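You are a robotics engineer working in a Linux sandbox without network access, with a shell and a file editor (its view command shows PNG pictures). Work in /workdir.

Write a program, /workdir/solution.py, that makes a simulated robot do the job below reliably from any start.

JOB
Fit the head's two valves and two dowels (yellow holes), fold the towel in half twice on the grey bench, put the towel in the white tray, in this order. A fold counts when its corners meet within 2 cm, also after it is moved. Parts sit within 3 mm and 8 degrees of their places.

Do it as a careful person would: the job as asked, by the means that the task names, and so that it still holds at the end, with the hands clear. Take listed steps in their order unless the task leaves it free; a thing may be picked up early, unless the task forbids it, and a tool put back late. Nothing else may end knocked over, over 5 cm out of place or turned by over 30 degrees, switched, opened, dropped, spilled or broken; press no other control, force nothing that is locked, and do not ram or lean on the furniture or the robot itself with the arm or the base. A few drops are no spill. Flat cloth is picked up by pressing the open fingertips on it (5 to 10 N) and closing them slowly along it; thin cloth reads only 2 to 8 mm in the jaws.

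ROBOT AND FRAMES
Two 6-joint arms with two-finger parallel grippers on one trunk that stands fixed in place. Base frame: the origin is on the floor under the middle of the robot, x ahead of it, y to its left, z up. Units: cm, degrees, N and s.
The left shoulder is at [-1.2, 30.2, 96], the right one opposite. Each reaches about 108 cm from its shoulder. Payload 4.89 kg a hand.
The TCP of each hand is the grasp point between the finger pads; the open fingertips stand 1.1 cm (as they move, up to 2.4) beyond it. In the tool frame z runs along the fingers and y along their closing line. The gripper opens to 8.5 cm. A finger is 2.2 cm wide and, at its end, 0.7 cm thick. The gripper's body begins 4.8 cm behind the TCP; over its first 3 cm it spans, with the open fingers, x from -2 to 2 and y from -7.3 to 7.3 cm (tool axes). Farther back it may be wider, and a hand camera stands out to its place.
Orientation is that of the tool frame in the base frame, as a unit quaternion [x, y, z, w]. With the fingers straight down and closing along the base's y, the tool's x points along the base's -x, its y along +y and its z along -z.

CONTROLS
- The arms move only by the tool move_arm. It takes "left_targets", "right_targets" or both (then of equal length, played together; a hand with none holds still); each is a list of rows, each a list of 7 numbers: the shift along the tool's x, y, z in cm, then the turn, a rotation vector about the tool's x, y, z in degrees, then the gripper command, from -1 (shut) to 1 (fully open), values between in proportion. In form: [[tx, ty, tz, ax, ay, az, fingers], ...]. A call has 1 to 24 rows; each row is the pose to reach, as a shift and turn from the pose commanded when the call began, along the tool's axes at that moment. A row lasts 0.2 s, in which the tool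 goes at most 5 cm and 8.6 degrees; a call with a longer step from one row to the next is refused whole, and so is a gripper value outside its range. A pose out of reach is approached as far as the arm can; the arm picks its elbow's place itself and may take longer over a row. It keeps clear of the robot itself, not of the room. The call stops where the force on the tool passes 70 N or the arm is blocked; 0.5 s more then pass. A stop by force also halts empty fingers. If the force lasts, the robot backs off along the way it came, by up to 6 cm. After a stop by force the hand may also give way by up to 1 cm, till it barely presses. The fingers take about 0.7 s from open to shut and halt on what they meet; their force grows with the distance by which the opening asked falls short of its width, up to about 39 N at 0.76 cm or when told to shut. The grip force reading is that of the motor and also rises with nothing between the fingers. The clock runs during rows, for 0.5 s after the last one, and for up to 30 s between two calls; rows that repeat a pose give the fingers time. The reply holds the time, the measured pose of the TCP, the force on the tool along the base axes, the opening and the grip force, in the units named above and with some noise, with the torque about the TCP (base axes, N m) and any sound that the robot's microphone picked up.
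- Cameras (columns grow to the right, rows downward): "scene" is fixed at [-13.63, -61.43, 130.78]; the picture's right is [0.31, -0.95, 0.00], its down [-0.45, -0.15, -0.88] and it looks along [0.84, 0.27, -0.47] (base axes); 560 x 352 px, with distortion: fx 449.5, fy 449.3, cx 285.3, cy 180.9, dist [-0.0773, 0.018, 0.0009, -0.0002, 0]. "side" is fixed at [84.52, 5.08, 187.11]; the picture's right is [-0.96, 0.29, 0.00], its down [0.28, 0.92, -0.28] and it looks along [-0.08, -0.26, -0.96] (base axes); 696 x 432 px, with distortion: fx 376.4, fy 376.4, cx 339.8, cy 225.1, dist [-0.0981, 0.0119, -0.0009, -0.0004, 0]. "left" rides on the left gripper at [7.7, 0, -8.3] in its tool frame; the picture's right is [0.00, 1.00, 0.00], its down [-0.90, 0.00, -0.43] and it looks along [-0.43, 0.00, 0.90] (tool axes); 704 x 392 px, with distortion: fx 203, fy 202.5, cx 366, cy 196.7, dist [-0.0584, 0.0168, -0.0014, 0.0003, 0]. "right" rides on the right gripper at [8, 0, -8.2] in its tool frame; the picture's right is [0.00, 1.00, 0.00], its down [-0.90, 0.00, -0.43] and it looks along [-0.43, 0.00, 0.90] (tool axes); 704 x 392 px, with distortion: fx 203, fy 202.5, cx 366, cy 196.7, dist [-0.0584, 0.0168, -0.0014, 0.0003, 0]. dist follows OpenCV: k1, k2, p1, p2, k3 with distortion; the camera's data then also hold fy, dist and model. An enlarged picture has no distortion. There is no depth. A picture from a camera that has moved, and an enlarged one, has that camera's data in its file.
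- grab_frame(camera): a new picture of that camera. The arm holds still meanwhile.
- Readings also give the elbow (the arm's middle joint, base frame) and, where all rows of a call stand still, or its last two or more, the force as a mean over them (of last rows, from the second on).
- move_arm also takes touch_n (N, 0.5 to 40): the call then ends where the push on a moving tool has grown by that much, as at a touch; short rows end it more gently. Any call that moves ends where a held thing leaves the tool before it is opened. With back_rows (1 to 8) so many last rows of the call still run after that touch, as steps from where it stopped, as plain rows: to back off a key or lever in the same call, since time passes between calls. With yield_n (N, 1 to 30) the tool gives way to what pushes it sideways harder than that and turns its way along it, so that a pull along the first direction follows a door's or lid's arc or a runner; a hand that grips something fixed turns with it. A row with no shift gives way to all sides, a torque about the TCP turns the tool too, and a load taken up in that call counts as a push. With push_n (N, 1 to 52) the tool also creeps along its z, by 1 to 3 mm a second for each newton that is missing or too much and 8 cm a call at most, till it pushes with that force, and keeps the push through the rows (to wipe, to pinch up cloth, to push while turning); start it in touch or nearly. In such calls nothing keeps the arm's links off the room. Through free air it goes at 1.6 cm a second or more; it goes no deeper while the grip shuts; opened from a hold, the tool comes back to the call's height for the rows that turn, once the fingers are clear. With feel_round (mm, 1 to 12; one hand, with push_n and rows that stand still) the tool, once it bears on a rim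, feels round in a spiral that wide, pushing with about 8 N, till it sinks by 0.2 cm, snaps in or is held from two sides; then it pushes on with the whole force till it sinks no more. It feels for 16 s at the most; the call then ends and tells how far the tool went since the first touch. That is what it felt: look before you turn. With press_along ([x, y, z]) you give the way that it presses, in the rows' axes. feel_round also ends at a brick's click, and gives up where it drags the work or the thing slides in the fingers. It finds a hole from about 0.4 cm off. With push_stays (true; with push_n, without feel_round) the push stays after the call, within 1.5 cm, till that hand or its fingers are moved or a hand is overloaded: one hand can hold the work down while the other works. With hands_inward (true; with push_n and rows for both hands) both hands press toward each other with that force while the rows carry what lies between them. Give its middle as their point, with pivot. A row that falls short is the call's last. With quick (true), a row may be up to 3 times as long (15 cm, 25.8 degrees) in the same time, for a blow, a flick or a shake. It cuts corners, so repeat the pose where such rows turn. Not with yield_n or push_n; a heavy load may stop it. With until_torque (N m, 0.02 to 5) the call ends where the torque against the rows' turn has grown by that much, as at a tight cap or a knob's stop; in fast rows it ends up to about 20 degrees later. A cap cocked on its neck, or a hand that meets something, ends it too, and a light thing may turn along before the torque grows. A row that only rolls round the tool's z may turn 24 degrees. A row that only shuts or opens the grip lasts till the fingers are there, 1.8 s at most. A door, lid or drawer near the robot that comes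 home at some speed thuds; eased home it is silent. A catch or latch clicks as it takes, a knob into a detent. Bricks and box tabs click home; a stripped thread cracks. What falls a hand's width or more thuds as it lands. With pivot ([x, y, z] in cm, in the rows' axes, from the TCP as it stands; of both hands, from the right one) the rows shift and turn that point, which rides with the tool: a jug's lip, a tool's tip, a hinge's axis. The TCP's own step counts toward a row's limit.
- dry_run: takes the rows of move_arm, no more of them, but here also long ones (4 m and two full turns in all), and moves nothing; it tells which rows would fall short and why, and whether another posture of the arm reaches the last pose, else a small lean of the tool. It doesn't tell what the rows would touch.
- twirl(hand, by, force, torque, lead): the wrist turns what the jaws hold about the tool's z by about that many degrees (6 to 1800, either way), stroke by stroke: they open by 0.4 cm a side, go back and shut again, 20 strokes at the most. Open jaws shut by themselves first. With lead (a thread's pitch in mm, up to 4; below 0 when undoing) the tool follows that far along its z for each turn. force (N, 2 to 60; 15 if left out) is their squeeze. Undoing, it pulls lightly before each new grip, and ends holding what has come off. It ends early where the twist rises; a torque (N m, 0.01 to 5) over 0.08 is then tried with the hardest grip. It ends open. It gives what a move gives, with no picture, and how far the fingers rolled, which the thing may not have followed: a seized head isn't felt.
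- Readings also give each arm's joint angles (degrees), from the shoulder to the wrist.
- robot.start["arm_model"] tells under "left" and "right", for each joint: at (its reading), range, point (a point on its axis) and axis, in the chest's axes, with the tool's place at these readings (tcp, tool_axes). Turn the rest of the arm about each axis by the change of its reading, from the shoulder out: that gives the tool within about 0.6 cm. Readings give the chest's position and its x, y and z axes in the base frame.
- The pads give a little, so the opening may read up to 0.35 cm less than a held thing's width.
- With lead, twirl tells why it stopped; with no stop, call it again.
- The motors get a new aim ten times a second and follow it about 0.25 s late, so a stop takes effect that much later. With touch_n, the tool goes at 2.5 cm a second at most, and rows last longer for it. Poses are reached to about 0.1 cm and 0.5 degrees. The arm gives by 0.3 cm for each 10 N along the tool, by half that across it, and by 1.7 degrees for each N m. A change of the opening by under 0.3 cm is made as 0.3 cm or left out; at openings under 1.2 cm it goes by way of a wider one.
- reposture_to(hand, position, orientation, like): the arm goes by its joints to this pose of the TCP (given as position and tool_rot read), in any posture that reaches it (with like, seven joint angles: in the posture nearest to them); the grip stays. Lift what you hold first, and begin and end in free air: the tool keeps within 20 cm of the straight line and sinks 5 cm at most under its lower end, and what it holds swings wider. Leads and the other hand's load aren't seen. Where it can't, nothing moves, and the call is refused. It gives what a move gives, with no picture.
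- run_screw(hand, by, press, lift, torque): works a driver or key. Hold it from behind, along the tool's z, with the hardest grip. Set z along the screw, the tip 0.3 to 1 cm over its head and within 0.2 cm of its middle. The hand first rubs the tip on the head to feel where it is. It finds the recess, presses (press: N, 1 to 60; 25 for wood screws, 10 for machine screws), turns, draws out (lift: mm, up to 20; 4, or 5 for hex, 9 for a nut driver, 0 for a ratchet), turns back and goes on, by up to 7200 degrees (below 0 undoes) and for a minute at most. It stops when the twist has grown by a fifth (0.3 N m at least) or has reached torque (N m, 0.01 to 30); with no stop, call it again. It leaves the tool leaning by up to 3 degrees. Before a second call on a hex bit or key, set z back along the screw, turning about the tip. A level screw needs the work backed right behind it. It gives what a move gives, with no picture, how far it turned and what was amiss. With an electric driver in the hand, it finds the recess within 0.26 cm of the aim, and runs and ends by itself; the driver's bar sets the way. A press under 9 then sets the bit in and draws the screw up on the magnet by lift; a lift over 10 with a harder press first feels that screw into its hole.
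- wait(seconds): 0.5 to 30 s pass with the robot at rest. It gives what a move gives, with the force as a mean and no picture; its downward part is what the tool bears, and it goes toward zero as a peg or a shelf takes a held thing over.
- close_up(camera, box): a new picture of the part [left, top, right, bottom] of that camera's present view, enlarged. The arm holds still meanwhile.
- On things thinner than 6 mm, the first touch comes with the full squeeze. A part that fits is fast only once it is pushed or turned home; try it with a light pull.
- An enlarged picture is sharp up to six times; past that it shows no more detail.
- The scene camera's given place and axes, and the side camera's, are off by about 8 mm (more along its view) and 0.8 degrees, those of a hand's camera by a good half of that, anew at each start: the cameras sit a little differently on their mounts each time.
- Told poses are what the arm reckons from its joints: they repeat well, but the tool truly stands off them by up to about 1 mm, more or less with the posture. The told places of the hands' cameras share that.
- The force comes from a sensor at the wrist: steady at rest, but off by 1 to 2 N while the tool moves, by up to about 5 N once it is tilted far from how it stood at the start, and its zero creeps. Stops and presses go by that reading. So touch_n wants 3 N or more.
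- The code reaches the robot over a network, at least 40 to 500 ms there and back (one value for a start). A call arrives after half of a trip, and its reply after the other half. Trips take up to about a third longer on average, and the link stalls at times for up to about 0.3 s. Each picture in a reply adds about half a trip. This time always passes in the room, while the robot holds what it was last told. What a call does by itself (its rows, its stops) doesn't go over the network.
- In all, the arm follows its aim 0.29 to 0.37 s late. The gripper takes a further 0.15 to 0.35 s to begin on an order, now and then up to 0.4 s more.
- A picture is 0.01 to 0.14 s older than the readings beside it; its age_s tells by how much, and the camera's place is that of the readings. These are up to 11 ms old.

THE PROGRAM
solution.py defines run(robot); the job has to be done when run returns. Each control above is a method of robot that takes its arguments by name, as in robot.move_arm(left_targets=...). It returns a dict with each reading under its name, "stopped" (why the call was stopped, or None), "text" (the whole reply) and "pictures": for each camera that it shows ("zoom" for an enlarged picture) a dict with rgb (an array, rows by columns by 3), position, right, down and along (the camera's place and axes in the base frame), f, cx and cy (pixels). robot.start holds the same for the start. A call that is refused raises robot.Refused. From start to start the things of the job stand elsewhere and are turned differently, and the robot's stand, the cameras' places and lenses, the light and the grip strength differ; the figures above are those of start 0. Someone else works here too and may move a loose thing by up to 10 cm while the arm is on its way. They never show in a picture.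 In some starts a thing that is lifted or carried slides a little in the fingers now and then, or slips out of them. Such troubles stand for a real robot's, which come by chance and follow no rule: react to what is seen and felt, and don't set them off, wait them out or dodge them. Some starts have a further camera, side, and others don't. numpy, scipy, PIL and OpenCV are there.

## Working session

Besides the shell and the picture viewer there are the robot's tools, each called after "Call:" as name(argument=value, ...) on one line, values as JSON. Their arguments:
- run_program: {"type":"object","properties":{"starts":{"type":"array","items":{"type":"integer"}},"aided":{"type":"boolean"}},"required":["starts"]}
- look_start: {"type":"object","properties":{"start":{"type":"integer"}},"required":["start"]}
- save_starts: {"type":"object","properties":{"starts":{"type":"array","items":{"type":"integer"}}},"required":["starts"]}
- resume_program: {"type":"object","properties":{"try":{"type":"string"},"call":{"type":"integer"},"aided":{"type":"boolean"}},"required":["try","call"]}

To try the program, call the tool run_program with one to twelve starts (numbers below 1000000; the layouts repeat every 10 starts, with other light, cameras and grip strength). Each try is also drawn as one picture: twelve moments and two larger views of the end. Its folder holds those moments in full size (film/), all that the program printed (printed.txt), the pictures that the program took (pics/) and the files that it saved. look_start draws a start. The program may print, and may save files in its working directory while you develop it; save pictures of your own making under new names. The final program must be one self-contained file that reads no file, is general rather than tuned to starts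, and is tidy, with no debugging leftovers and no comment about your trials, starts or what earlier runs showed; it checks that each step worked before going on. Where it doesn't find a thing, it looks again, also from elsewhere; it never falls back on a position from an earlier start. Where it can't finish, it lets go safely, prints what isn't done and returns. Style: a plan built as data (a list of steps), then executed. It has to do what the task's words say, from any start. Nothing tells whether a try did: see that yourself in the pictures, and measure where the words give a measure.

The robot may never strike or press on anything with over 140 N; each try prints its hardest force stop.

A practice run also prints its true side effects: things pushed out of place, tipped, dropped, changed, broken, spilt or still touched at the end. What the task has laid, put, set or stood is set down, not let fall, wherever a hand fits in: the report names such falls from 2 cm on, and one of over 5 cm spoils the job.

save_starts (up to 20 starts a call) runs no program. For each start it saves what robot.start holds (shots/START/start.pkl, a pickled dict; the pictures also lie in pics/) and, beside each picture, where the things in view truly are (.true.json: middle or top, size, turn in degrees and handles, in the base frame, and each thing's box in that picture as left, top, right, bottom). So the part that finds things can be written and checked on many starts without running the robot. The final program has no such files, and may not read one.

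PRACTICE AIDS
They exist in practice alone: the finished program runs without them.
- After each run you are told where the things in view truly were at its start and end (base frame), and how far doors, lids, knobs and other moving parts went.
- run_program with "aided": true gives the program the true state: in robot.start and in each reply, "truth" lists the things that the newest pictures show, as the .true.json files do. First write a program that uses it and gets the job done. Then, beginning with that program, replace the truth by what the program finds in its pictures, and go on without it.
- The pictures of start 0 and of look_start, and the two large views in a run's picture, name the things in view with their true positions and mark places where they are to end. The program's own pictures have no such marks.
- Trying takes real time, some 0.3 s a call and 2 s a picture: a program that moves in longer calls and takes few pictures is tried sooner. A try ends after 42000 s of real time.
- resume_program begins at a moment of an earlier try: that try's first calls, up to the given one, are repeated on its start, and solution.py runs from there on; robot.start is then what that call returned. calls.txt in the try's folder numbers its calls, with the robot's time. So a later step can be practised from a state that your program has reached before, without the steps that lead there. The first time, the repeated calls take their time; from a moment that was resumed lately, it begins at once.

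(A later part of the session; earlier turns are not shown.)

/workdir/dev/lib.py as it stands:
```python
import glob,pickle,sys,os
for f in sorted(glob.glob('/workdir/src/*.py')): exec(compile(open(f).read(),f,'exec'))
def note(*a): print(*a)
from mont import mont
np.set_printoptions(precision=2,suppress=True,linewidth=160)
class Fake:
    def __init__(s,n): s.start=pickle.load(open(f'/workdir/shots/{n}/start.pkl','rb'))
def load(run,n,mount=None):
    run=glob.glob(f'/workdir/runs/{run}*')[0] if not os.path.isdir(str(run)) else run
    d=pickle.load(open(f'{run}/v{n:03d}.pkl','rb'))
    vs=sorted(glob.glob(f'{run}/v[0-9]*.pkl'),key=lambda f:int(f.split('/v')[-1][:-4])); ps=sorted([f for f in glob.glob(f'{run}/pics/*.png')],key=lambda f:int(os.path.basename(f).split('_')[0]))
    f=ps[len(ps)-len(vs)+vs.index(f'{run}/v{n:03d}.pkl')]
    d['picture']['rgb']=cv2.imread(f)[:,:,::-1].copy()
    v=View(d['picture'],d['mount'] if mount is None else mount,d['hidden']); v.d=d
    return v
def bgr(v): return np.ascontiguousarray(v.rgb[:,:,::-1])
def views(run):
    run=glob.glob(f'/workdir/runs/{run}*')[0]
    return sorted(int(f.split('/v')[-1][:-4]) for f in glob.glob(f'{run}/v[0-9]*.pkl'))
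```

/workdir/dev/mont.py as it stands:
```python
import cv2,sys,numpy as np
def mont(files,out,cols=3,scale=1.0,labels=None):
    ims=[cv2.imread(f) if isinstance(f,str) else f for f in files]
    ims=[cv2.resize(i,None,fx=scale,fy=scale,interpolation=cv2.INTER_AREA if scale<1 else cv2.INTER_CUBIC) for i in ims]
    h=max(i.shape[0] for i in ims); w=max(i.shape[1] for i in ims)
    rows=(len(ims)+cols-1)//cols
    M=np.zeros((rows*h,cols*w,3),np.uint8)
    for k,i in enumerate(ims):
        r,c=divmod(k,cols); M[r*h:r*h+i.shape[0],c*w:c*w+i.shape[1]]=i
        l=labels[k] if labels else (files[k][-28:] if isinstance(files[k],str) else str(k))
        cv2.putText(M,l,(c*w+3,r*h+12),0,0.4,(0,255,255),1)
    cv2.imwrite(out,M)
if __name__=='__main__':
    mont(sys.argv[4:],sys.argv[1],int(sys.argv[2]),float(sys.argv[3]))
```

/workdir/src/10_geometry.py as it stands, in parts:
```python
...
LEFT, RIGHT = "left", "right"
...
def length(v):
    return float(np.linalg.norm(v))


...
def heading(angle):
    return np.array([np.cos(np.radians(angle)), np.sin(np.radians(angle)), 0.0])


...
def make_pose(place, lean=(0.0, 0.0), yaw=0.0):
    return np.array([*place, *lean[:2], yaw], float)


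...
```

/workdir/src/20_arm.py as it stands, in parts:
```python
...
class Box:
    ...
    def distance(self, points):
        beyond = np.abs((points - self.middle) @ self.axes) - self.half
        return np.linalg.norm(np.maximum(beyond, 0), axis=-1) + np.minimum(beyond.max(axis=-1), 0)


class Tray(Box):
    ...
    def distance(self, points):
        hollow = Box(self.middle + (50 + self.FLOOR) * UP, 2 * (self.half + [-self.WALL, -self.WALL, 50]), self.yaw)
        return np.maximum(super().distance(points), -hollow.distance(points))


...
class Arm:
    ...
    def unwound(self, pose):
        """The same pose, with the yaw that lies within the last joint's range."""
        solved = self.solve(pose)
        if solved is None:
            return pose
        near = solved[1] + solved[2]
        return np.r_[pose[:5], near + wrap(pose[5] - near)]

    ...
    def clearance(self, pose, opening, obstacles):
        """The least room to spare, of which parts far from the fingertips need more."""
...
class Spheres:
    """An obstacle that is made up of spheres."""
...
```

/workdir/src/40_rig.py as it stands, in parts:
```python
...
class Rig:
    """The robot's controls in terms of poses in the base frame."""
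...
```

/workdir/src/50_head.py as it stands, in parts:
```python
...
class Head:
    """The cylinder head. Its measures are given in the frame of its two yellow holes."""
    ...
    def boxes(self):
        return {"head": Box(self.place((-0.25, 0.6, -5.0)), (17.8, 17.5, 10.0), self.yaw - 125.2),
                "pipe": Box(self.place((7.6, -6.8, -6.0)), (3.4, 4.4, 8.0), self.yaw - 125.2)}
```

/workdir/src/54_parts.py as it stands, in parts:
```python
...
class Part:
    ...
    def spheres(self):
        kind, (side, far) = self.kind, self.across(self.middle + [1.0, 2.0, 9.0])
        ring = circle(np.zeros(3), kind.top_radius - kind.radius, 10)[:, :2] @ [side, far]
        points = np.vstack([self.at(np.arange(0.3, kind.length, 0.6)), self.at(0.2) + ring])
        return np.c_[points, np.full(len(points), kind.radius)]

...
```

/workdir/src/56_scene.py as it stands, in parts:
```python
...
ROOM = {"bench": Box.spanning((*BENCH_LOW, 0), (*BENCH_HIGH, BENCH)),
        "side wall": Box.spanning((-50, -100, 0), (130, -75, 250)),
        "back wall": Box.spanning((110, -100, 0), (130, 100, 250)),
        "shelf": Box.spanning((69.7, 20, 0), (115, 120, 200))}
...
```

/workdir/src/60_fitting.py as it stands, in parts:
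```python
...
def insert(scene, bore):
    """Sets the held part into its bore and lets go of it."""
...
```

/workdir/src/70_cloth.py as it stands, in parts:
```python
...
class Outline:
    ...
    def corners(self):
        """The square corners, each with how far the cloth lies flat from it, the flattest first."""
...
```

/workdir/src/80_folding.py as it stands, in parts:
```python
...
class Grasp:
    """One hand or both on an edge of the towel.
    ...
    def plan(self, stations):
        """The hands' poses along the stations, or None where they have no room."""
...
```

View /tmp/m.png

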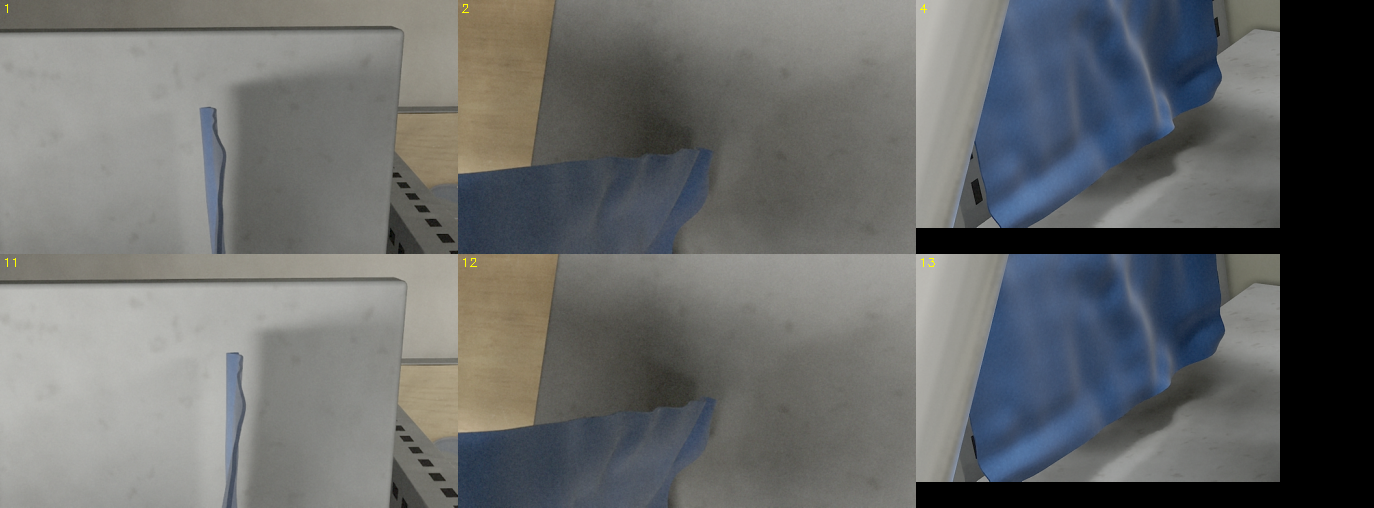

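```bash
cd /workdir
cd dev; cat > /tmp/h2.py <<'E'
import sys; sys.path.insert(0,'/workdir/dev')
from lib import *
import lib
cal=pickle.load(open('/workdir/dev/cal028.pkl','rb'))
rig=Rig(Fake(3)); rig.obstacles.update(ROOM); rig.obstacles.update(Head(cal[4][0]).boxes())
print([ (k,rig.obstacles[k].corners()[::2,:2].round().tolist()) for k in ('head','pipe')])
for w,Lt in ((24.7,39.5),(15,29.3)):
  for y in (-10,-6,-2,1):
    for toe in (0,12):
        poses={h:rig.arms[h].unwound(make_pose((57,y+s*w/2,73.3),55*heading(-s*toe),-s*toe-90*s)) for h,s in ((RIGHT,-1),(LEFT,1))}
        S=[rig.arms[h].spheres(p,4) for h,p in poses.items()]
        print(w,y,toe,[round(rig.clearance(h,p,4,[LEFT,RIGHT,'bench']),1) for h,p in poses.items()],None if any(s is None for s in S) else (Spheres(S[0]).distance(S[1][:,:3])-S[1][:,3]).min().round(1),end=' | ')
    g=Grasp(rig,poses,0); St=lambda x,h:np.array([x,y,73+h,0,w])
    path=g.plan([St(62,12),St(62,Lt+1),St(53,Lt),St(53,Lt-7),St(58+Lt/2,Lt-14),St(62+Lt/2,Lt/3),St(58+Lt/4,Lt/3),St(61,2)])
    print(path and [[round(length(p[h][3:5])) for p in path[::4]] for h in poses])
E
python3 /tmp/h2.py | cut -c1-250
```

```text
[('head', [[65.0, -46.0], [58.0, -30.0], [81.0, -39.0], [74.0, -23.0]]), ('pipe', [[66.0, -27.0], [64.0, -23.0], [69.0, -25.0], [67.0, -21.0]])]
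24.7 -10 0 [5.7, 20.1] 11.1 | 24.7 -10 12 [5.6, 18.7] 15.3 | no room None right {'right': array([ 65.12, -22.35,  81.7 ,   0.8 ,  -0.56,  90.  ]), 'left': array([ 65.12,   2.35,  81.7 ,  17.8 ,   3.56, -90.  ])} 0.6178480657640791
None
24.7 -6 0 [6.8, 17.0] 11.1 | 24.7 -6 12 [5.7, 17.1] 15.3 | [[49, 1, 1, 1, 1, 1, 1, 9, 6, 4, 1, 15], [42, 7, 7, 7, 2, 2, 7, 40, 54, 58, 24, 4]]
24.7 -2 0 [9.5, 14.3] 11.1 | 24.7 -2 12 [7.3, 14.3] 15.3 | [[42, 1, 1, 1, 1, 1, 1, 1, 10, 10, 6, 6], [42, 18, 18, 18, 2, 2, 13, 56, 65, 65, 35, 20]]
24.7 1 0 [11.9, 12.7] 11.1 | 24.7 1 12 [9.2, 12.7] 15.3 | [[42, 1, 1, 1, 1, 1, 1, 6, 19, 28, 29, 6], [42, 20, 20, 20, 4, 2, 15, 51, 66, 63, 39, 22]]
15 -10 0 [7.3, 20.0] 1.4 | 15 -10 12 [5.9, 19.9] 5.6 | [[42, 2, 2, 2, 2, 2, 6, 2, 4], [48, 29, 29, 29, 28, 28, 28, 49, 33]]
15 -6 0 [10.2, 20.8] 1.4 | 15 -6 12 [7.8, 19.0] 5.6 | [[43, 6, 6, 6, 6, 6, 17, 11, 12], [48, 26, 26, 24, 23, 24, 23, 40, 17]]
15 -2 0 [13.3, 17.6] 1.4 | 15 -2 12 [10.6, 17.7] 5.6 | [[45, 11, 31, 32, 26, 26, 30, 19, 18], [48, 17, 6, 2, 4, 4, 24, 41, 28]]
15 1 0 [15.6, 15.5] 1.4 | 15 1 12 [13.1, 15.5] 5.6 | [[48, 8, 9, 9, 13, 13, 27, 25, 23], [45, 24, 24, 17, 16, 17, 33, 44, 28]]
```

```bash
cd /workdir && ls && wc -l src/*.py && cat build.sh
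```

```text
__pycache__
build.sh
dev
pics
runs
shots
solution.py
src
start0
  110 src/10_geometry.py
  134 src/20_arm.py
   74 src/30_view.py
  215 src/40_rig.py
  124 src/50_head.py
   79 src/52_boxes.py
  148 src/54_parts.py
  121 src/56_scene.py
  333 src/60_fitting.py
   74 src/70_cloth.py
  116 src/80_folding.py
  107 src/84_towel.py
 1635 total
#!/bin/sh
# build.sh        -> final program;  build.sh eN -> experiment with hooks
cd /workdir
if [ -z "$1" ]; then cat src/*.py > solution.py; else cat src/*.py dev/dbg.py dev/common.py dev/$1.py > solution.py; fi
python3 -m py_compile solution.py
```

```bash
cd /workdir && cat src/10_geometry.py src/40_rig.py
```

```text
"""Fits two valves and two dowels into a cylinder head, folds a towel twice and lays it in a tray.

Units are cm, degrees and N. A pose is [x, y, z, lean_x, lean_y, yaw]: the place of the shut
fingertips, how far the fingers point from straight down toward +x and +y, and their roll.
"""
import functools
import itertools
from collections import namedtuple

import cv2
import numpy as np
from scipy import ndimage
from scipy.optimize import least_squares, minimize
from scipy.spatial.transform import Rotation

# ---------------------------------------------------------------- geometry

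LEFT, RIGHT = "left", "right"
UP = np.array([0.0, 0.0, 1.0])
FINGERS_DOWN = np.diag([-1.0, 1.0, -1.0])
TIP = 2.4
FULL_OPENING = 8.53


class Setback(Exception):
    """A step did not work out."""


def unit(v):
    v = np.asarray(v, float)
    return v / max(np.linalg.norm(v), 1e-9)


def length(v):
    return float(np.linalg.norm(v))


def cross(a, b):
    return np.array([a[1] * b[2] - a[2] * b[1], a[2] * b[0] - a[0] * b[2], a[0] * b[1] - a[1] * b[0]])


def wrap(angle):
    return (angle + 180.0) % 360.0 - 180.0


def bearing(v):
    return float(np.degrees(np.arctan2(v[1], v[0])))


def heading(angle):
    return np.array([np.cos(np.radians(angle)), np.sin(np.radians(angle)), 0.0])


def turn(rotation_vector):
    return cv2.Rodrigues(np.radians(np.asarray(rotation_vector, float)))[0]


def turn_of(matrix):
    return Rotation.from_matrix(matrix).as_rotvec(degrees=True)


def angle_between(a, b):
    return float(np.degrees(np.arctan2(length(cross(a, b)), np.dot(a, b))))


def at_height(points, z):
    points = np.asarray(points, float)[..., :2]
    return np.concatenate([points, np.full(points.shape[:-1] + (1,), float(z))], axis=-1)


def make_pose(place, lean=(0.0, 0.0), yaw=0.0):
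    return np.array([*place, *lean[:2], yaw], float)


def shifted(pose, shift):
    return np.r_[pose[:3] + shift, pose[3:]]


def axes_of(pose):
    return turn([pose[4], -pose[3], 0.0]) @ turn([0.0, 0.0, pose[5]]) @ FINGERS_DOWN


def pose_from(place, axes):
    along = axes[:, 2]
    lean = unit(along[:2]) * np.degrees(np.arctan2(length(along[:2]), -along[2]))
    upright = turn([-lean[1], lean[0], 0.0]) @ axes
    return make_pose(place, lean, bearing(-upright[:, 0]))


def between(start, end, step, angle):
    """The poses after start up to end, at most step cm and angle degrees apart."""
    change = end - start
    count = max(length(change[:3]) / step, 1.1 * length(change[3:]) / angle, 1.0)
    return np.linspace(start, end, int(np.ceil(count)) + 1)[1:]


def climb(score, start, steps, rounds=200):
    """The values near start at which the score is highest, and that score."""
    start, steps = np.asarray(start, float), np.asarray(steps, float)
    simplex = np.vstack([np.zeros(len(start)), np.eye(len(start))])
    fit = minimize(lambda v: -score(start + v * steps), simplex[0], method="Nelder-Mead",
                   options={"initial_simplex": simplex, "xatol": 0.03, "fatol": np.inf, "maxfev": rounds})
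    return start + fit.x * steps, -fit.fun


def tip_retreat(opening):
    """How far the fingertips stand behind their shut place at this opening."""
    return 5.7 - np.sqrt(5.7 ** 2 - (opening / 2 - 0.6) ** 2)


# ---------------------------------------------------------------- the robot

def finger_outlines(opening):
    """Corner sets, in tool axes from the shut fingertips, of what a hand's camera sees of it."""
    end, gap = -tip_retreat(opening), opening / 2
    parts = [list(itertools.product((-2.2, 2.2), (-4.2, 4.2), (-7.0, -9.5)))]
    for side in (-1, 1):
        pad = [(gap - 0.15, end + 0.2), (gap + 0.9, end + 0.2), (gap + 1.5, end - 0.6),
               (gap + 1.6, end - 4.2), (gap - 0.15, end - 4.2)]
        links = [(gap - 0.2, end - 3.7), (gap + 3.3, end - 4.2), (7.3, -9.0), (0.8, -9.0)]
        parts.append([(x, side * y, z) for x in (-1.3, 1.3) for y, z in pad])
        parts.append([(x, side * y, z) for x in (-2.1, 2.1) for y, z in links])
    return [np.array(part, float) for part in parts]


class Rig:
    """The robot's controls in terms of poses in the base frame."""

    def __init__(self, robot):
        self.robot, self.state = robot, robot.start
        chest = np.array(robot.start["chest position"], float)
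        self.arms = {hand: Arm(robot.start["arm_model"][hand], chest) for hand in (LEFT, RIGHT)}
        self.asked = {hand: self.opening(hand) for hand in self.arms}
        self.mounts = {hand: np.zeros(6) for hand in self.arms}
        self.obstacles = {}

    def call(self, control, **arguments):
        reply = getattr(self.robot, control)(**arguments)
        if "left_position" in reply and "right_position" in reply:
            self.state = reply
        return reply

    def tool(self, hand):
        axes = Rotation.from_quat(self.state[hand + "_tool_rot"]).as_matrix()
        return np.array(self.state[hand + "_position"], float), axes

    def pose(self, hand):
        tcp, axes = self.tool(hand)
        return self.arms[hand].unwound(pose_from(tcp + TIP * axes[:, 2], axes))

    def opening(self, hand):
        return float(self.state[hand + "_opening"])

    def force(self, hand):
        return np.array(self.state[hand + "_contact_force"], float)

    def row(self, hand, pose, opening):
        tcp, axes = self.tool(hand)
        goal = axes_of(pose)
        shift = axes.T @ (pose[:3] - TIP * goal[:, 2] - tcp)
        fingers = np.clip(2 * opening / FULL_OPENING - 1, -1, 1)
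        return [round(float(v), 4) for v in (*shift, *turn_of(axes.T @ goal), fingers)]

    def play(self, paths, openings=None, **options):
        """Runs through one pose a row, for one hand or both. Tells why it stopped early, or None."""
        count = len(next(iter(paths.values())))
        calls = -(-count // 22)
        for part in np.array_split(np.arange(count), calls):
            targets = {}
            for hand, path in paths.items():
                widths = (openings or {}).get(hand, [self.asked[hand]] * count)
                targets[hand + "_targets"] = [self.row(hand, path[k], widths[k]) for k in part]
                self.asked[hand] = widths[part[-1]]
            reply = self.call("move_arm", **targets, **options)
            stopped = reply["stopped"] or next((key for key in reply if "out of reach" in key), None)
            if stopped:
                return stopped
        return None

    def move(self, hand, *poses, step=4.0, angle=8.0, opening=None, **options):
        """Goes straight from pose to pose."""
        if opening is not None:
            self.asked[hand] = opening
        stations = [self.pose(hand)] + [self.arms[hand].unwound(pose) for pose in poses]
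        path = np.vstack([between(a, b, step, angle) for a, b in zip(stations, stations[1:])])
        return self.play({hand: path}, **options)

    def move_both(self, goals, step=3.0, angle=8.0, **options):
        """Takes the hands through their lists of poses in step with each other."""
        paths = {hand: [self.pose(hand)] for hand in goals}
        for poses in zip(*goals.values()):
            ends = {hand: self.arms[hand].unwound(pose) for hand, pose in zip(goals, poses)}
            count = max(len(between(paths[hand][-1], ends[hand], step, angle)) for hand in goals)
            for hand, path in paths.items():
                path.extend(np.linspace(path[-1], ends[hand], count + 1)[1:])
        return self.play({hand: path[1:] for hand, path in paths.items()}, **options)

    def shift(self, hand, by, **options):
        return self.move(hand, shifted(self.pose(hand), np.asarray(by, float)), **options)

    def grip(self, hand, opening, rows=1, **options):
        """Sets the opening in so many even steps and tells what it then reads."""
        widths = [*np.linspace(self.opening(hand), opening, rows + 1)[1:], opening]
        self.play({hand: [self.pose(hand)] * len(widths)}, {hand: widths}, **options)
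        return self.opening(hand)

    def stand(self, hand, rows, **options):
        return self.play({hand: [self.pose(hand)] * rows}, **options)

    def surroundings(self, hand, without=()):
        """All that this hand and its arm keep clear of, the other arm included."""
        things = [thing for name, thing in self.obstacles.items() if name not in without]
        other = LEFT if hand == RIGHT else RIGHT
        spheres = self.arms[other].spheres(self.pose(other), self.opening(other))
        if spheres is not None and other not in without:
            things.append(Spheres(spheres + [0, 0, 0, 0.5]))
        return things

    def clearance(self, hand, pose, opening, without=()):
        arm = self.arms[hand]
        return arm.clearance(arm.unwound(pose), opening, self.surroundings(hand, without))

    def route(self, hand, goal, opening):
        """The shortest of some simple ways to the goal that keeps clear of everything."""
        arm, things = self.arms[hand], self.surroundings(hand)
        start, goal = self.pose(hand), arm.unwound(goal)
        margins = [min(arm.clearance(pose, opening, things) - 0.2, 2.0) for pose in (start, goal)]
        if margins[1] < -0.2:
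            raise Setback(f"the {hand} hand has no room at {np.round(goal[:3])}")

        def is_clear(a, b):
            for pose in between(a, b, 2.0, 6.0):
                needed = min(2.0, *(margin + 0.1 * length(pose[:2] - end[:2])
                                    for margin, end in zip(margins, (start, goal))))
                if arm.clearance(pose, opening, things) < needed:
                    return False
            return True

        def withdrawn(pose, rise, inward=0.0, leaning=1.0):
            hub = np.array([62.0, arm.base[1] if hand == RIGHT else 5.0, pose[2]])
            return make_pose(pose[:3] + rise * UP + inward * (hub - pose[:3]), leaning * pose[3:5], pose[5])

        ways = [[goal]]
        for manner in itertools.product((0, 5, 12, 22), (0.0, 0.25, 0.6, 1.0), (1.0, 0.0)):
            first, last = withdrawn(start, *manner), withdrawn(goal, *manner)
            ways += [[first, goal], [last, goal], [(first + last) / 2, goal], [first, last, goal]]
            ways.append([withdrawn(start, manner[0]), first, last, withdrawn(goal, manner[0]), goal])
        ways.sort(key=lambda way: sum(length(b[:3] - a[:3]) + 1 for a, b in zip([start] + way, way)))
        for way in ways:
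            if all(is_clear(a, b) for a, b in zip([start] + way, way)):
                return way
        raise Setback(f"the {hand} hand has no clear way to {np.round(goal[:3])}")

    def travel(self, hand, goal, opening=None, **options):
        """Goes to a pose through free air."""
        widest = max(self.opening(hand), opening or 0.0)
        stopped = self.move(hand, *self.route(hand, goal, widest), opening=opening, **options)
        if stopped or length(self.pose(hand)[:3] - goal[:3]) > 1.0:
            raise Setback(f"the {hand} hand did not arrive ({stopped or 'out of reach'})")

    def view(self, camera, picture):
        hidden = []
        cube = np.array(list(itertools.product((-0.85, 0.85), repeat=3)))
        for hand, arm in self.arms.items():
            pose, opening = self.pose(hand), self.opening(hand)
            spheres = arm.spheres(pose, opening)
            if hand == camera:
                hidden += [pose[:3] + part @ axes_of(pose).T for part in finger_outlines(opening)]
            elif spheres is not None:
                hidden += [sphere[:3] + sphere[3] * cube for sphere in spheres]
        return View(picture, self.mounts.get(camera, np.zeros(6)), hidden)

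    def look(self, camera):
        return self.view(camera, self.call("grab_frame", camera=camera)["pictures"][camera])

    def lens(self, hand, pose):
        """The view, without a new picture, that a hand's camera has at a pose."""
        start, picture = self.robot.start, dict(self.robot.start["pictures"][hand])
        axes = axes_of(pose)
        change = axes @ Rotation.from_quat(start[hand + "_tool_rot"]).as_matrix().T
        offset = np.subtract(picture["position"], start[hand + "_position"])
        picture.update({k: change @ picture[k] for k in ("right", "down", "along")})
        picture["position"] = pose[:3] - TIP * axes[:, 2] + change @ offset
        return View(picture, self.mounts[hand])

    def zoom(self, hand, place, radius):
        """An enlarged picture of what lies within the radius of a place."""
        lens = self.lens(hand, self.pose(hand))
        pixels = lens.project(place + radius * np.vstack([lens.axes.T, -lens.axes.T]))
        size = np.array(lens.rgb.shape[1::-1])
        low = np.clip(pixels.min(axis=0), 0, size - 40)
        high = np.clip(pixels.max(axis=0), low + 40, size)
        reply = self.call("close_up", camera=hand, box=[int(v) for v in (*low, *high)])
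        return self.view(hand, reply["pictures"]["zoom"])

    def facing(self, hand, place, distance, lean, yaw, off_axis=(0.0, 0.0)):
        """The pose at which a hand's camera has the place at this distance and off its axis."""
        lens = self.lens(hand, make_pose((0, 0, 0), lean, yaw))
        return make_pose(place - lens.place - distance * lens.axes @ unit([*off_axis, 1.0]), lean, yaw)

    def inspect(self, hand, points, distance, wish, unlike=(), rise=0.25):
        """An enlarged picture of the points, from where they are in sight along about the wished way."""
        place = points.mean(axis=0)
        choices = []
        for lean_x, lean_y, yaw in itertools.product(range(-15, 46, 10), range(-35, 36, 10), range(-120, 121, 30)):
            pose = self.facing(hand, place, distance, (lean_x, lean_y), yaw, (0.0, -rise))
            eye = self.lens(hand, pose).place
            way = unit(place - eye)
            sight = points[:, None] - np.arange(1.5, 13, 0.8)[:, None] * way
            hidden = np.any([thing.distance(sight) < 0.1 for thing in self.obstacles.values()
                             if isinstance(thing, Box)], axis=(0, 2)).mean()
            alike = sum(max(0.0, 0.5 - length(way - unit(place - view.place))) for view in unlike)
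            effort = 0.002 * length(pose[3:] - self.pose(hand)[3:])
            choices.append((length(way - unit(wish)) + 2 * hidden + 2 * alike + effort, pose))
        self.travel(hand, self.first_free(hand, choices, self.opening(hand), 1.2))
        return self.zoom(hand, place, np.linalg.norm(points - place, axis=1).max() + 1.5)

    def first_free(self, hand, choices, opening, room):
        """Of pairs of cost and pose, the cheapest pose that has this much room."""
        for _, pose in sorted(choices, key=lambda choice: choice[0]):
            if self.clearance(hand, pose, opening) > room:
                return pose
        raise Setback(f"the {hand} hand has no room")
```

```bash
cd /workdir && cat src/70_cloth.py src/80_folding.py src/84_towel.py
```

```text
# ---------------------------------------------------------------- finding the towel

TOWEL_LENGTH, TOWEL_WIDTH = 39.5, 29.3
CLOTH = BENCH + 0.2
Corner = namedtuple("Corner", "index tip inward reach")


def fit_line(points):
    """A point on the line through some level points, and its direction from the first to the last."""
    *way, x, y = cv2.fitLine(points[:, :2].astype(np.float32), cv2.DIST_L1, 0, 0.01, 0.01)[:, 0]
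    way = at_height(way, 0.0)
    return np.array([x, y, points[0, 2]]), way * np.sign(way @ (points[-1] - points[0]))


def meeting(first, second):
    """The point in which two level lines meet."""
    return first[0] + first[1] * cross(second[0] - first[0], second[1])[2] / cross(first[1], second[1])[2]


class Outline:
    """The towel as views show it on a level: points on its outline, anticlockwise, and how rough it looks."""

    PER_CM = 4

    def __init__(self, views, level=CLOTH):
        self.chart = chart = Chart(BENCH_LOW - [8, 0], BENCH_HIGH + [0, 2], 8)
        blue = np.array([chart.draw(view, blueness(view), level) for view in views])
        self.mask = ndimage.binary_opening((blue.min(axis=0) > -0.1) & (blue.max(axis=0) > 0.1), iterations=2)
        lines = outlines(self.mask, 20 * chart.scale)
        if not lines:
            raise Setback("the towel is not to be seen")
        line = ndimage.gaussian_filter1d(chart.place(lines[0]), 1.5, axis=0, mode="wrap")
        self.area = cv2.contourArea(line.astype(np.float32), oriented=True)
        run = np.r_[0, np.cumsum(np.linalg.norm(np.diff(line, axis=0), axis=1))]
        even = np.arange(0, run[-1], 1 / self.PER_CM)
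        self.points = at_height(np.transpose([np.interp(even, run, values) for values in line.T]), level)
        self.middle = self.points.mean(axis=0)
        slopes = []
        for view in views:
            shade = chart.draw(view, np.log(view.smooth(0.6) + 12), level)
            slopes.append(np.mean([ndimage.gaussian_gradient_magnitude(shade[..., k], 1.5) for k in range(3)], axis=0))
        slope = chart.scale * np.average(slopes, axis=0, weights=ndimage.minimum_filter(blue > 0.9, (1, 7, 7)) + 1e-4)
        self.slope = np.where(self.mask, slope, 1.0)

    def stretch(self, index, start, end):
        """The outline's points from start to end, in cm after a point of it."""
        return self.points[(index + np.arange(int(start * self.PER_CM), int(end * self.PER_CM) + 1)) % len(self.points)]

    def run(self, first, second, way):
        """How far it is along the outline from one corner to another, anticlockwise (1) or clockwise (-1)."""
        return way * (second.index - first.index) % len(self.points) / self.PER_CM

    def roughness(self, places):
        cells = self.chart.cell(np.reshape(places, (-1, 3))).T[::-1]
        return np.minimum(ndimage.map_coordinates(self.slope, cells, order=1, cval=1.0), 1.0)

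    def corners(self):
        """The square corners, each with how far the cloth lies flat from it, the flattest first."""
        ahead, behind = (np.roll(self.points, way * 2 * self.PER_CM, axis=0) - self.points for way in (-1, 1))
        bend = np.degrees(np.arctan2(np.cross(ahead, behind)[:, 2], -(ahead * behind).sum(axis=1)))
        found = []
        for index in np.flatnonzero((bend > 55) & (bend == ndimage.maximum_filter1d(bend, 17, mode="wrap"))):
            before, after = fit_line(self.stretch(index, -4, -0.75)), fit_line(self.stretch(index, 0.75, 4))
            if abs(angle_between(before[1], after[1]) - 90) > 20:
                continue
            tip, inward = meeting(before, after), bearing(after[1] - before[1])
            ways = np.array([heading(inward + angle) for angle in range(-24, 25, 4)])
            reach = next(reach for reach in np.arange(2.0, 99.0, 0.25)
                         if self.roughness(tip + reach * ways).mean() > 0.22)
            if length(tip - self.points[index]) < 0.8:
                found.append(Corner(index, tip, inward, reach))
        return sorted(found, key=lambda corner: -corner.reach)


# ---------------------------------------------------------------- handling cloth

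Pinch = namedtuple("Pinch", "opening inset push hem")
TOP_LAYER = Pinch(4.0, 2.8, 7, 4.7)
TWO_LAYERS = Pinch(7.0, 2.0, 7, 5.0)
WRIST_STEPS = np.array([*itertools.product((0, -5, 5, -12, 12), (0, -5, 5, -12, 12), (0,)),
                        *itertools.product((0, -8, 8), (0,), (-12, 12))], float)


def pinch_poses(rig, spots, opening, twists):
    """The most upright poses in which the hands pinch with a level closing line, or None.

    Each spot is a place and the bearing, across the closing line, on which the camera is wished.
    """
    options = []
    for hand, (place, outward) in spots.items():
        arm, things, found = rig.arms[hand], rig.surroundings(hand, ["bench", *spots]), []
        for twist, pitch in itertools.product(twists, range(-35, 36, 5)):
            pose = arm.unwound(make_pose(place, pitch * heading(outward + twist), outward + twist - 180))
            if (all(arm.clearance(shifted(pose, rise * UP), opening, things) > 1.0 for rise in (0.0, 8.0))
                    and arm.clearance(shifted(pose, 2.0 * UP), opening, [ROOM["bench"]]) > 1.2):
                cost = pitch ** 2 + (0.3 * wrap(2 * twist)) ** 2 + 200 * (abs(twist) > 90)
                found.append((cost, pose, arm.spheres(pose, opening)))
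        options.append(found)
    for choice in sorted(itertools.product(*options), key=lambda choice: sum(option[0] for option in choice)):
        first, last = choice[0][2], choice[-1][2]
        if first is last or (Spheres(first).distance(last[:, :3]) - last[:, 3]).min() > 3.0:
            return {hand: option[1] for hand, option in zip(spots, choice)}
    return None


def pinch_up(rig, poses, pinch):
    """Presses the open fingertips on the cloth and closes them slowly."""
    def backed(distance):
        return {hand: shifted(pose, 1.1 * abs(axes_of(pose)[2, 0]) * UP
                              + (tip_retreat(pinch.opening) - distance) * axes_of(pose)[:, 2])
                for hand, pose in poses.items()}

    def press(widths):
        rig.play({hand: [rig.pose(hand)] * len(widths) for hand in poses}, dict.fromkeys(poses, widths),
                 push_n=pinch.push)

    low = backed(1.2)
    for hand in sorted(poses, key=lambda hand: -poses[hand][0]):
        rig.travel(hand, shifted(low[hand], 5.0 * UP), opening=pinch.opening)
    rig.move_both({hand: [pose] for hand, pose in low.items()}, step=0.5, touch_n=5)
    press([pinch.opening] * 7)
    note("pressed", None, *[(h, rig.pose(h)[2] + tip_retreat(pinch.opening), rig.force(h)) for h in poses])
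    press(np.linspace(pinch.opening, 0.0, 5)[1:])
    note("pinched", None, *[(h, rig.pose(h)[2], rig.force(h), rig.opening(h)) for h in poses])


class Grasp:
    """One hand or both on an edge of the towel.

    A station is [x, y, z, body, span]: the place between the fingertips, the bearing from the edge
    to the rest of the towel, and how far the hands are apart.
    """

    def __init__(self, rig, poses, body):
        self.rig, self.poses = rig, poses
        places = [pose[:3] for pose in poses.values()]
        middle, bar = np.mean(places, axis=0), places[-1] - places[0]
        if len(poses) == 2:
            body += wrap(2 * (bearing(bar) + 90 - body)) / 2
        self.station = np.array([*middle, body, length(bar[:2])])
        self.sides = {hand: np.sign((pose[:3] - middle) @ heading(body + 90)) for hand, pose in poses.items()}

    def leaning(self, hand, poses):
        """The hand's pose, leaning a little otherwise if it then stands more upright or has more room."""
        rig = self.rig
        things = rig.surroundings(hand, ["bench", *poses])
        for other in poses.keys() - {hand}:
            spheres = rig.arms[other].spheres(poses[other], 2.0)
            things += [] if spheres is None else [Spheres(spheres)]
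        choices = poses[hand] + np.pad(WRIST_STEPS, ((0, 0), (3, 0)))
        rooms = np.array([rig.arms[hand].clearance(pose, 2.0, things) for pose in choices])
        best = np.argmin(3 * np.exp(-rooms / 2) + 0.008 * np.hypot(*choices[:, 3:5].T) + 0.02 * np.abs(WRIST_STEPS[:, 2]))
        return choices[best], rooms[best]

    def plan(self, stations):
        """The hands' poses along the stations, or None where they have no room."""
        poses, last, path = dict(self.poses), self.station, []
        for end in stations:
            count = int(np.ceil(max(length((end - last)[[0, 1, 2, 4]]) / 3, abs(end[3] - last[3]) / 10, 1)))
            for station in np.linspace(last, end, count + 1)[1:]:
                for hand, side in self.sides.items():
                    yaw = poses[hand][5] + station[3] - last[3]
                    poses[hand] = make_pose(station[:3] + side * station[4] / 2 * heading(station[3] + 90),
                                            poses[hand][3:5], yaw + np.clip(wrap(2 * (station[3] + 90 - yaw)) / 2, -6, 6))
                for hand in self.sides:
                    poses[hand], room = self.leaning(hand, poses)
                    if room < 0.8:
                        note("no room", None, hand, poses, room)
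                        return None
                path.append(dict(poses))
                last = station
        return path

    def go(self, *stations, step=1.5, **options):
        path = self.plan(stations)
        if path is None:
            raise Setback("the hands have no room to carry the towel")
        stopped = self.rig.move_both({hand: [poses[hand] for poses in path] for hand in self.sides},
                                     step=step + 0.01, **options)
        self.poses, self.station = path[-1], stations[-1]
        return stopped

    def settle(self):
        self.__init__(self.rig, {hand: self.rig.pose(hand) for hand in self.sides}, self.station[3])

    def let_go(self, opening=4.0):
        self.rig.play({hand: [self.rig.pose(hand)] for hand in self.sides}, dict.fromkeys(self.sides, [opening]))
        self.go(self.station + [0, 0, 7, 0, 0])


# ---------------------------------------------------------------- folding the towel

TOWEL_VIEWS = (((20, -8), 0), ((0, 25), 45), ((0, 0), 150))
FROM_SIDE = 2.3
TURNED_PINCHES = (0, 30, -30, 60, -60, 180, 150, -150)


def look_at_towel(rig, middle=(77, -5, BENCH)):
    rig.travel(LEFT, REST[LEFT])
    views = []
    for lean, yaw in TOWEL_VIEWS[::1 if rig.pose(RIGHT)[5] < 75 else -1]:
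        rig.travel(RIGHT, rig.facing(RIGHT, np.array(middle), 45, lean, yaw, (0.0, -0.2)), opening=0.0)
        views.append(rig.zoom(RIGHT, np.array(middle), 25))
    return Outline(views)


def corner_spot(corner, way):
    """Where to pinch at a corner for the edge that leaves it anticlockwise (1) or clockwise (-1)."""
    along, body = corner.inward - 45 * way, corner.inward + 45 * way
    return corner.tip + FROM_SIDE * heading(along) + TOP_LAYER.inset * heading(body), along + 180


def edge_spots(outline, corner):
    """Pairs of spots at a corner and far along an edge from it, those on the calmest cloth first."""
    ends = []
    for way, run in itertools.product((1, -1), range(16, 30, 2)):
        point, along = fit_line(outline.stretch(corner.index, way * run - 2, way * run + 2))
        ends.append((0.0, way, run, (point + TOP_LAYER.inset * cross(UP, along), bearing(way * along))))
    for way, other in itertools.product((1, -1), outline.corners()):
        ends.append((0.1 + 0.04 * min(other.reach, 6), way, outline.run(corner, other, way), corner_spot(other, -way)))
    found = []
    for merit, way, run, (place, outward) in ends:
        span = length(place - corner_spot(corner, way)[0])
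        if span > 11 and run < TOWEL_WIDTH + 4:
            passed = outline.stretch(corner.index, *sorted((way * 3, way * (run - 2))))
            passed = passed + np.array([0.1, 0.2, 0.3])[:, None, None] * (outline.middle - passed)
            cost = outline.roughness(circle(place, [0.5, 1.0, 1.5])).mean() + 2 * outline.roughness(passed).mean()
            found.append((cost - merit - 0.04 * span, (corner_spot(corner, way), (place, outward))))
    return sorted(found, key=lambda pair: pair[0])


def by_hands(spots):
    return dict(zip((RIGHT, LEFT), sorted(spots, key=lambda spot: spot[0] @ heading(125))))


class Lane:
    """A stretch of the bench along which the hanging towel is laid, from its start toward a bearing."""

    def __init__(self, start, body):
        self.start, self.body = at_height(start, BENCH), body

    def station(self, along, height, span):
        return np.array([*(self.start + along * heading(self.body) + height * UP), self.body, span])

    def laying(self, span):
        """The stations at which the towel hangs free and at which its lower half lies."""
        upper = TOWEL_LENGTH / 2 - TOP_LAYER.hem
        return [self.station(-2.0, TOWEL_LENGTH - 1.5, span), self.station(TOWEL_LENGTH / 2 + 0.25 * upper, 0.85 * upper, span)]


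def hang_and_lay(rig, poses, body, span=None):
    grasp = Grasp(rig, poses, body)
    lifted = grasp.station + [0, 0, 10, 0, 0]
    for start, body in (((75, 6), -90), ((75, 10), -90)):
        lane = Lane(start, lifted[3] + wrap(body - lifted[3]))
        hanging, laid = lane.laying(lifted[4])
        if grasp.plan([lifted, hanging, *lane.laying(25)]):
            break
    else:
        raise Setback("no lane")
    pinch_up(rig, poses, TOP_LAYER)
    note("go", None, grasp.go(lifted, hanging, step=2), rig.opening(LEFT), rig.opening(RIGHT))
    if span is None:
        note("stretch", None, grasp.go(lane.laying(25)[0], step=0.2, touch_n=3))
        grasp.settle()
        note("span", None, lifted[4], grasp.station[4], rig.force(LEFT), rig.force(RIGHT))
    grasp.go(lane.laying(grasp.station[4] - 0.5)[1])
    return grasp, lane


def spread(rig, outline, lane):
    choices = []
    for corner in outline.corners()[:4]:
        for cost, spots in edge_spots(outline, corner):
            off_edge = lane and sum(abs((place - lane.start) @ heading(lane.body) - 3) for place, _ in spots)
            choices.append((cost - 0.2 * min(corner.reach, 8) + 0.06 * (off_edge or 0), spots))
    for cost, spots in sorted(choices, key=lambda choice: choice[0]):
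        poses = pinch_poses(rig, by_hands(spots), TOP_LAYER.opening, TURNED_PINCHES)
        note("spots", None, cost, spots, poses)
        if poses:
            break
    grasp, lane = hang_and_lay(rig, poses, bearing(2 * outline.middle - spots[0][0] - spots[1][0]))
    span = grasp.station[4]
    grasp.go(lane.station(TOWEL_LENGTH / 2 + 3, 7, span), lane.station(TOWEL_LENGTH / 2 - 3, 2.5, span))
    grasp.let_go()
    return lane


def flat_edge(outline, lane):
    for first, second in itertools.permutations(outline.corners(), 2):
        if (min(first.reach, second.reach) > 6 and abs(length(first.tip - second.tip) - TOWEL_WIDTH) < 1.5
                and outline.run(first, second, 1) < TOWEL_WIDTH + 3
                and all(abs((corner.tip - lane.start) @ heading(lane.body)) < 7 for corner in (first, second))):
            return first, second
    return None
```

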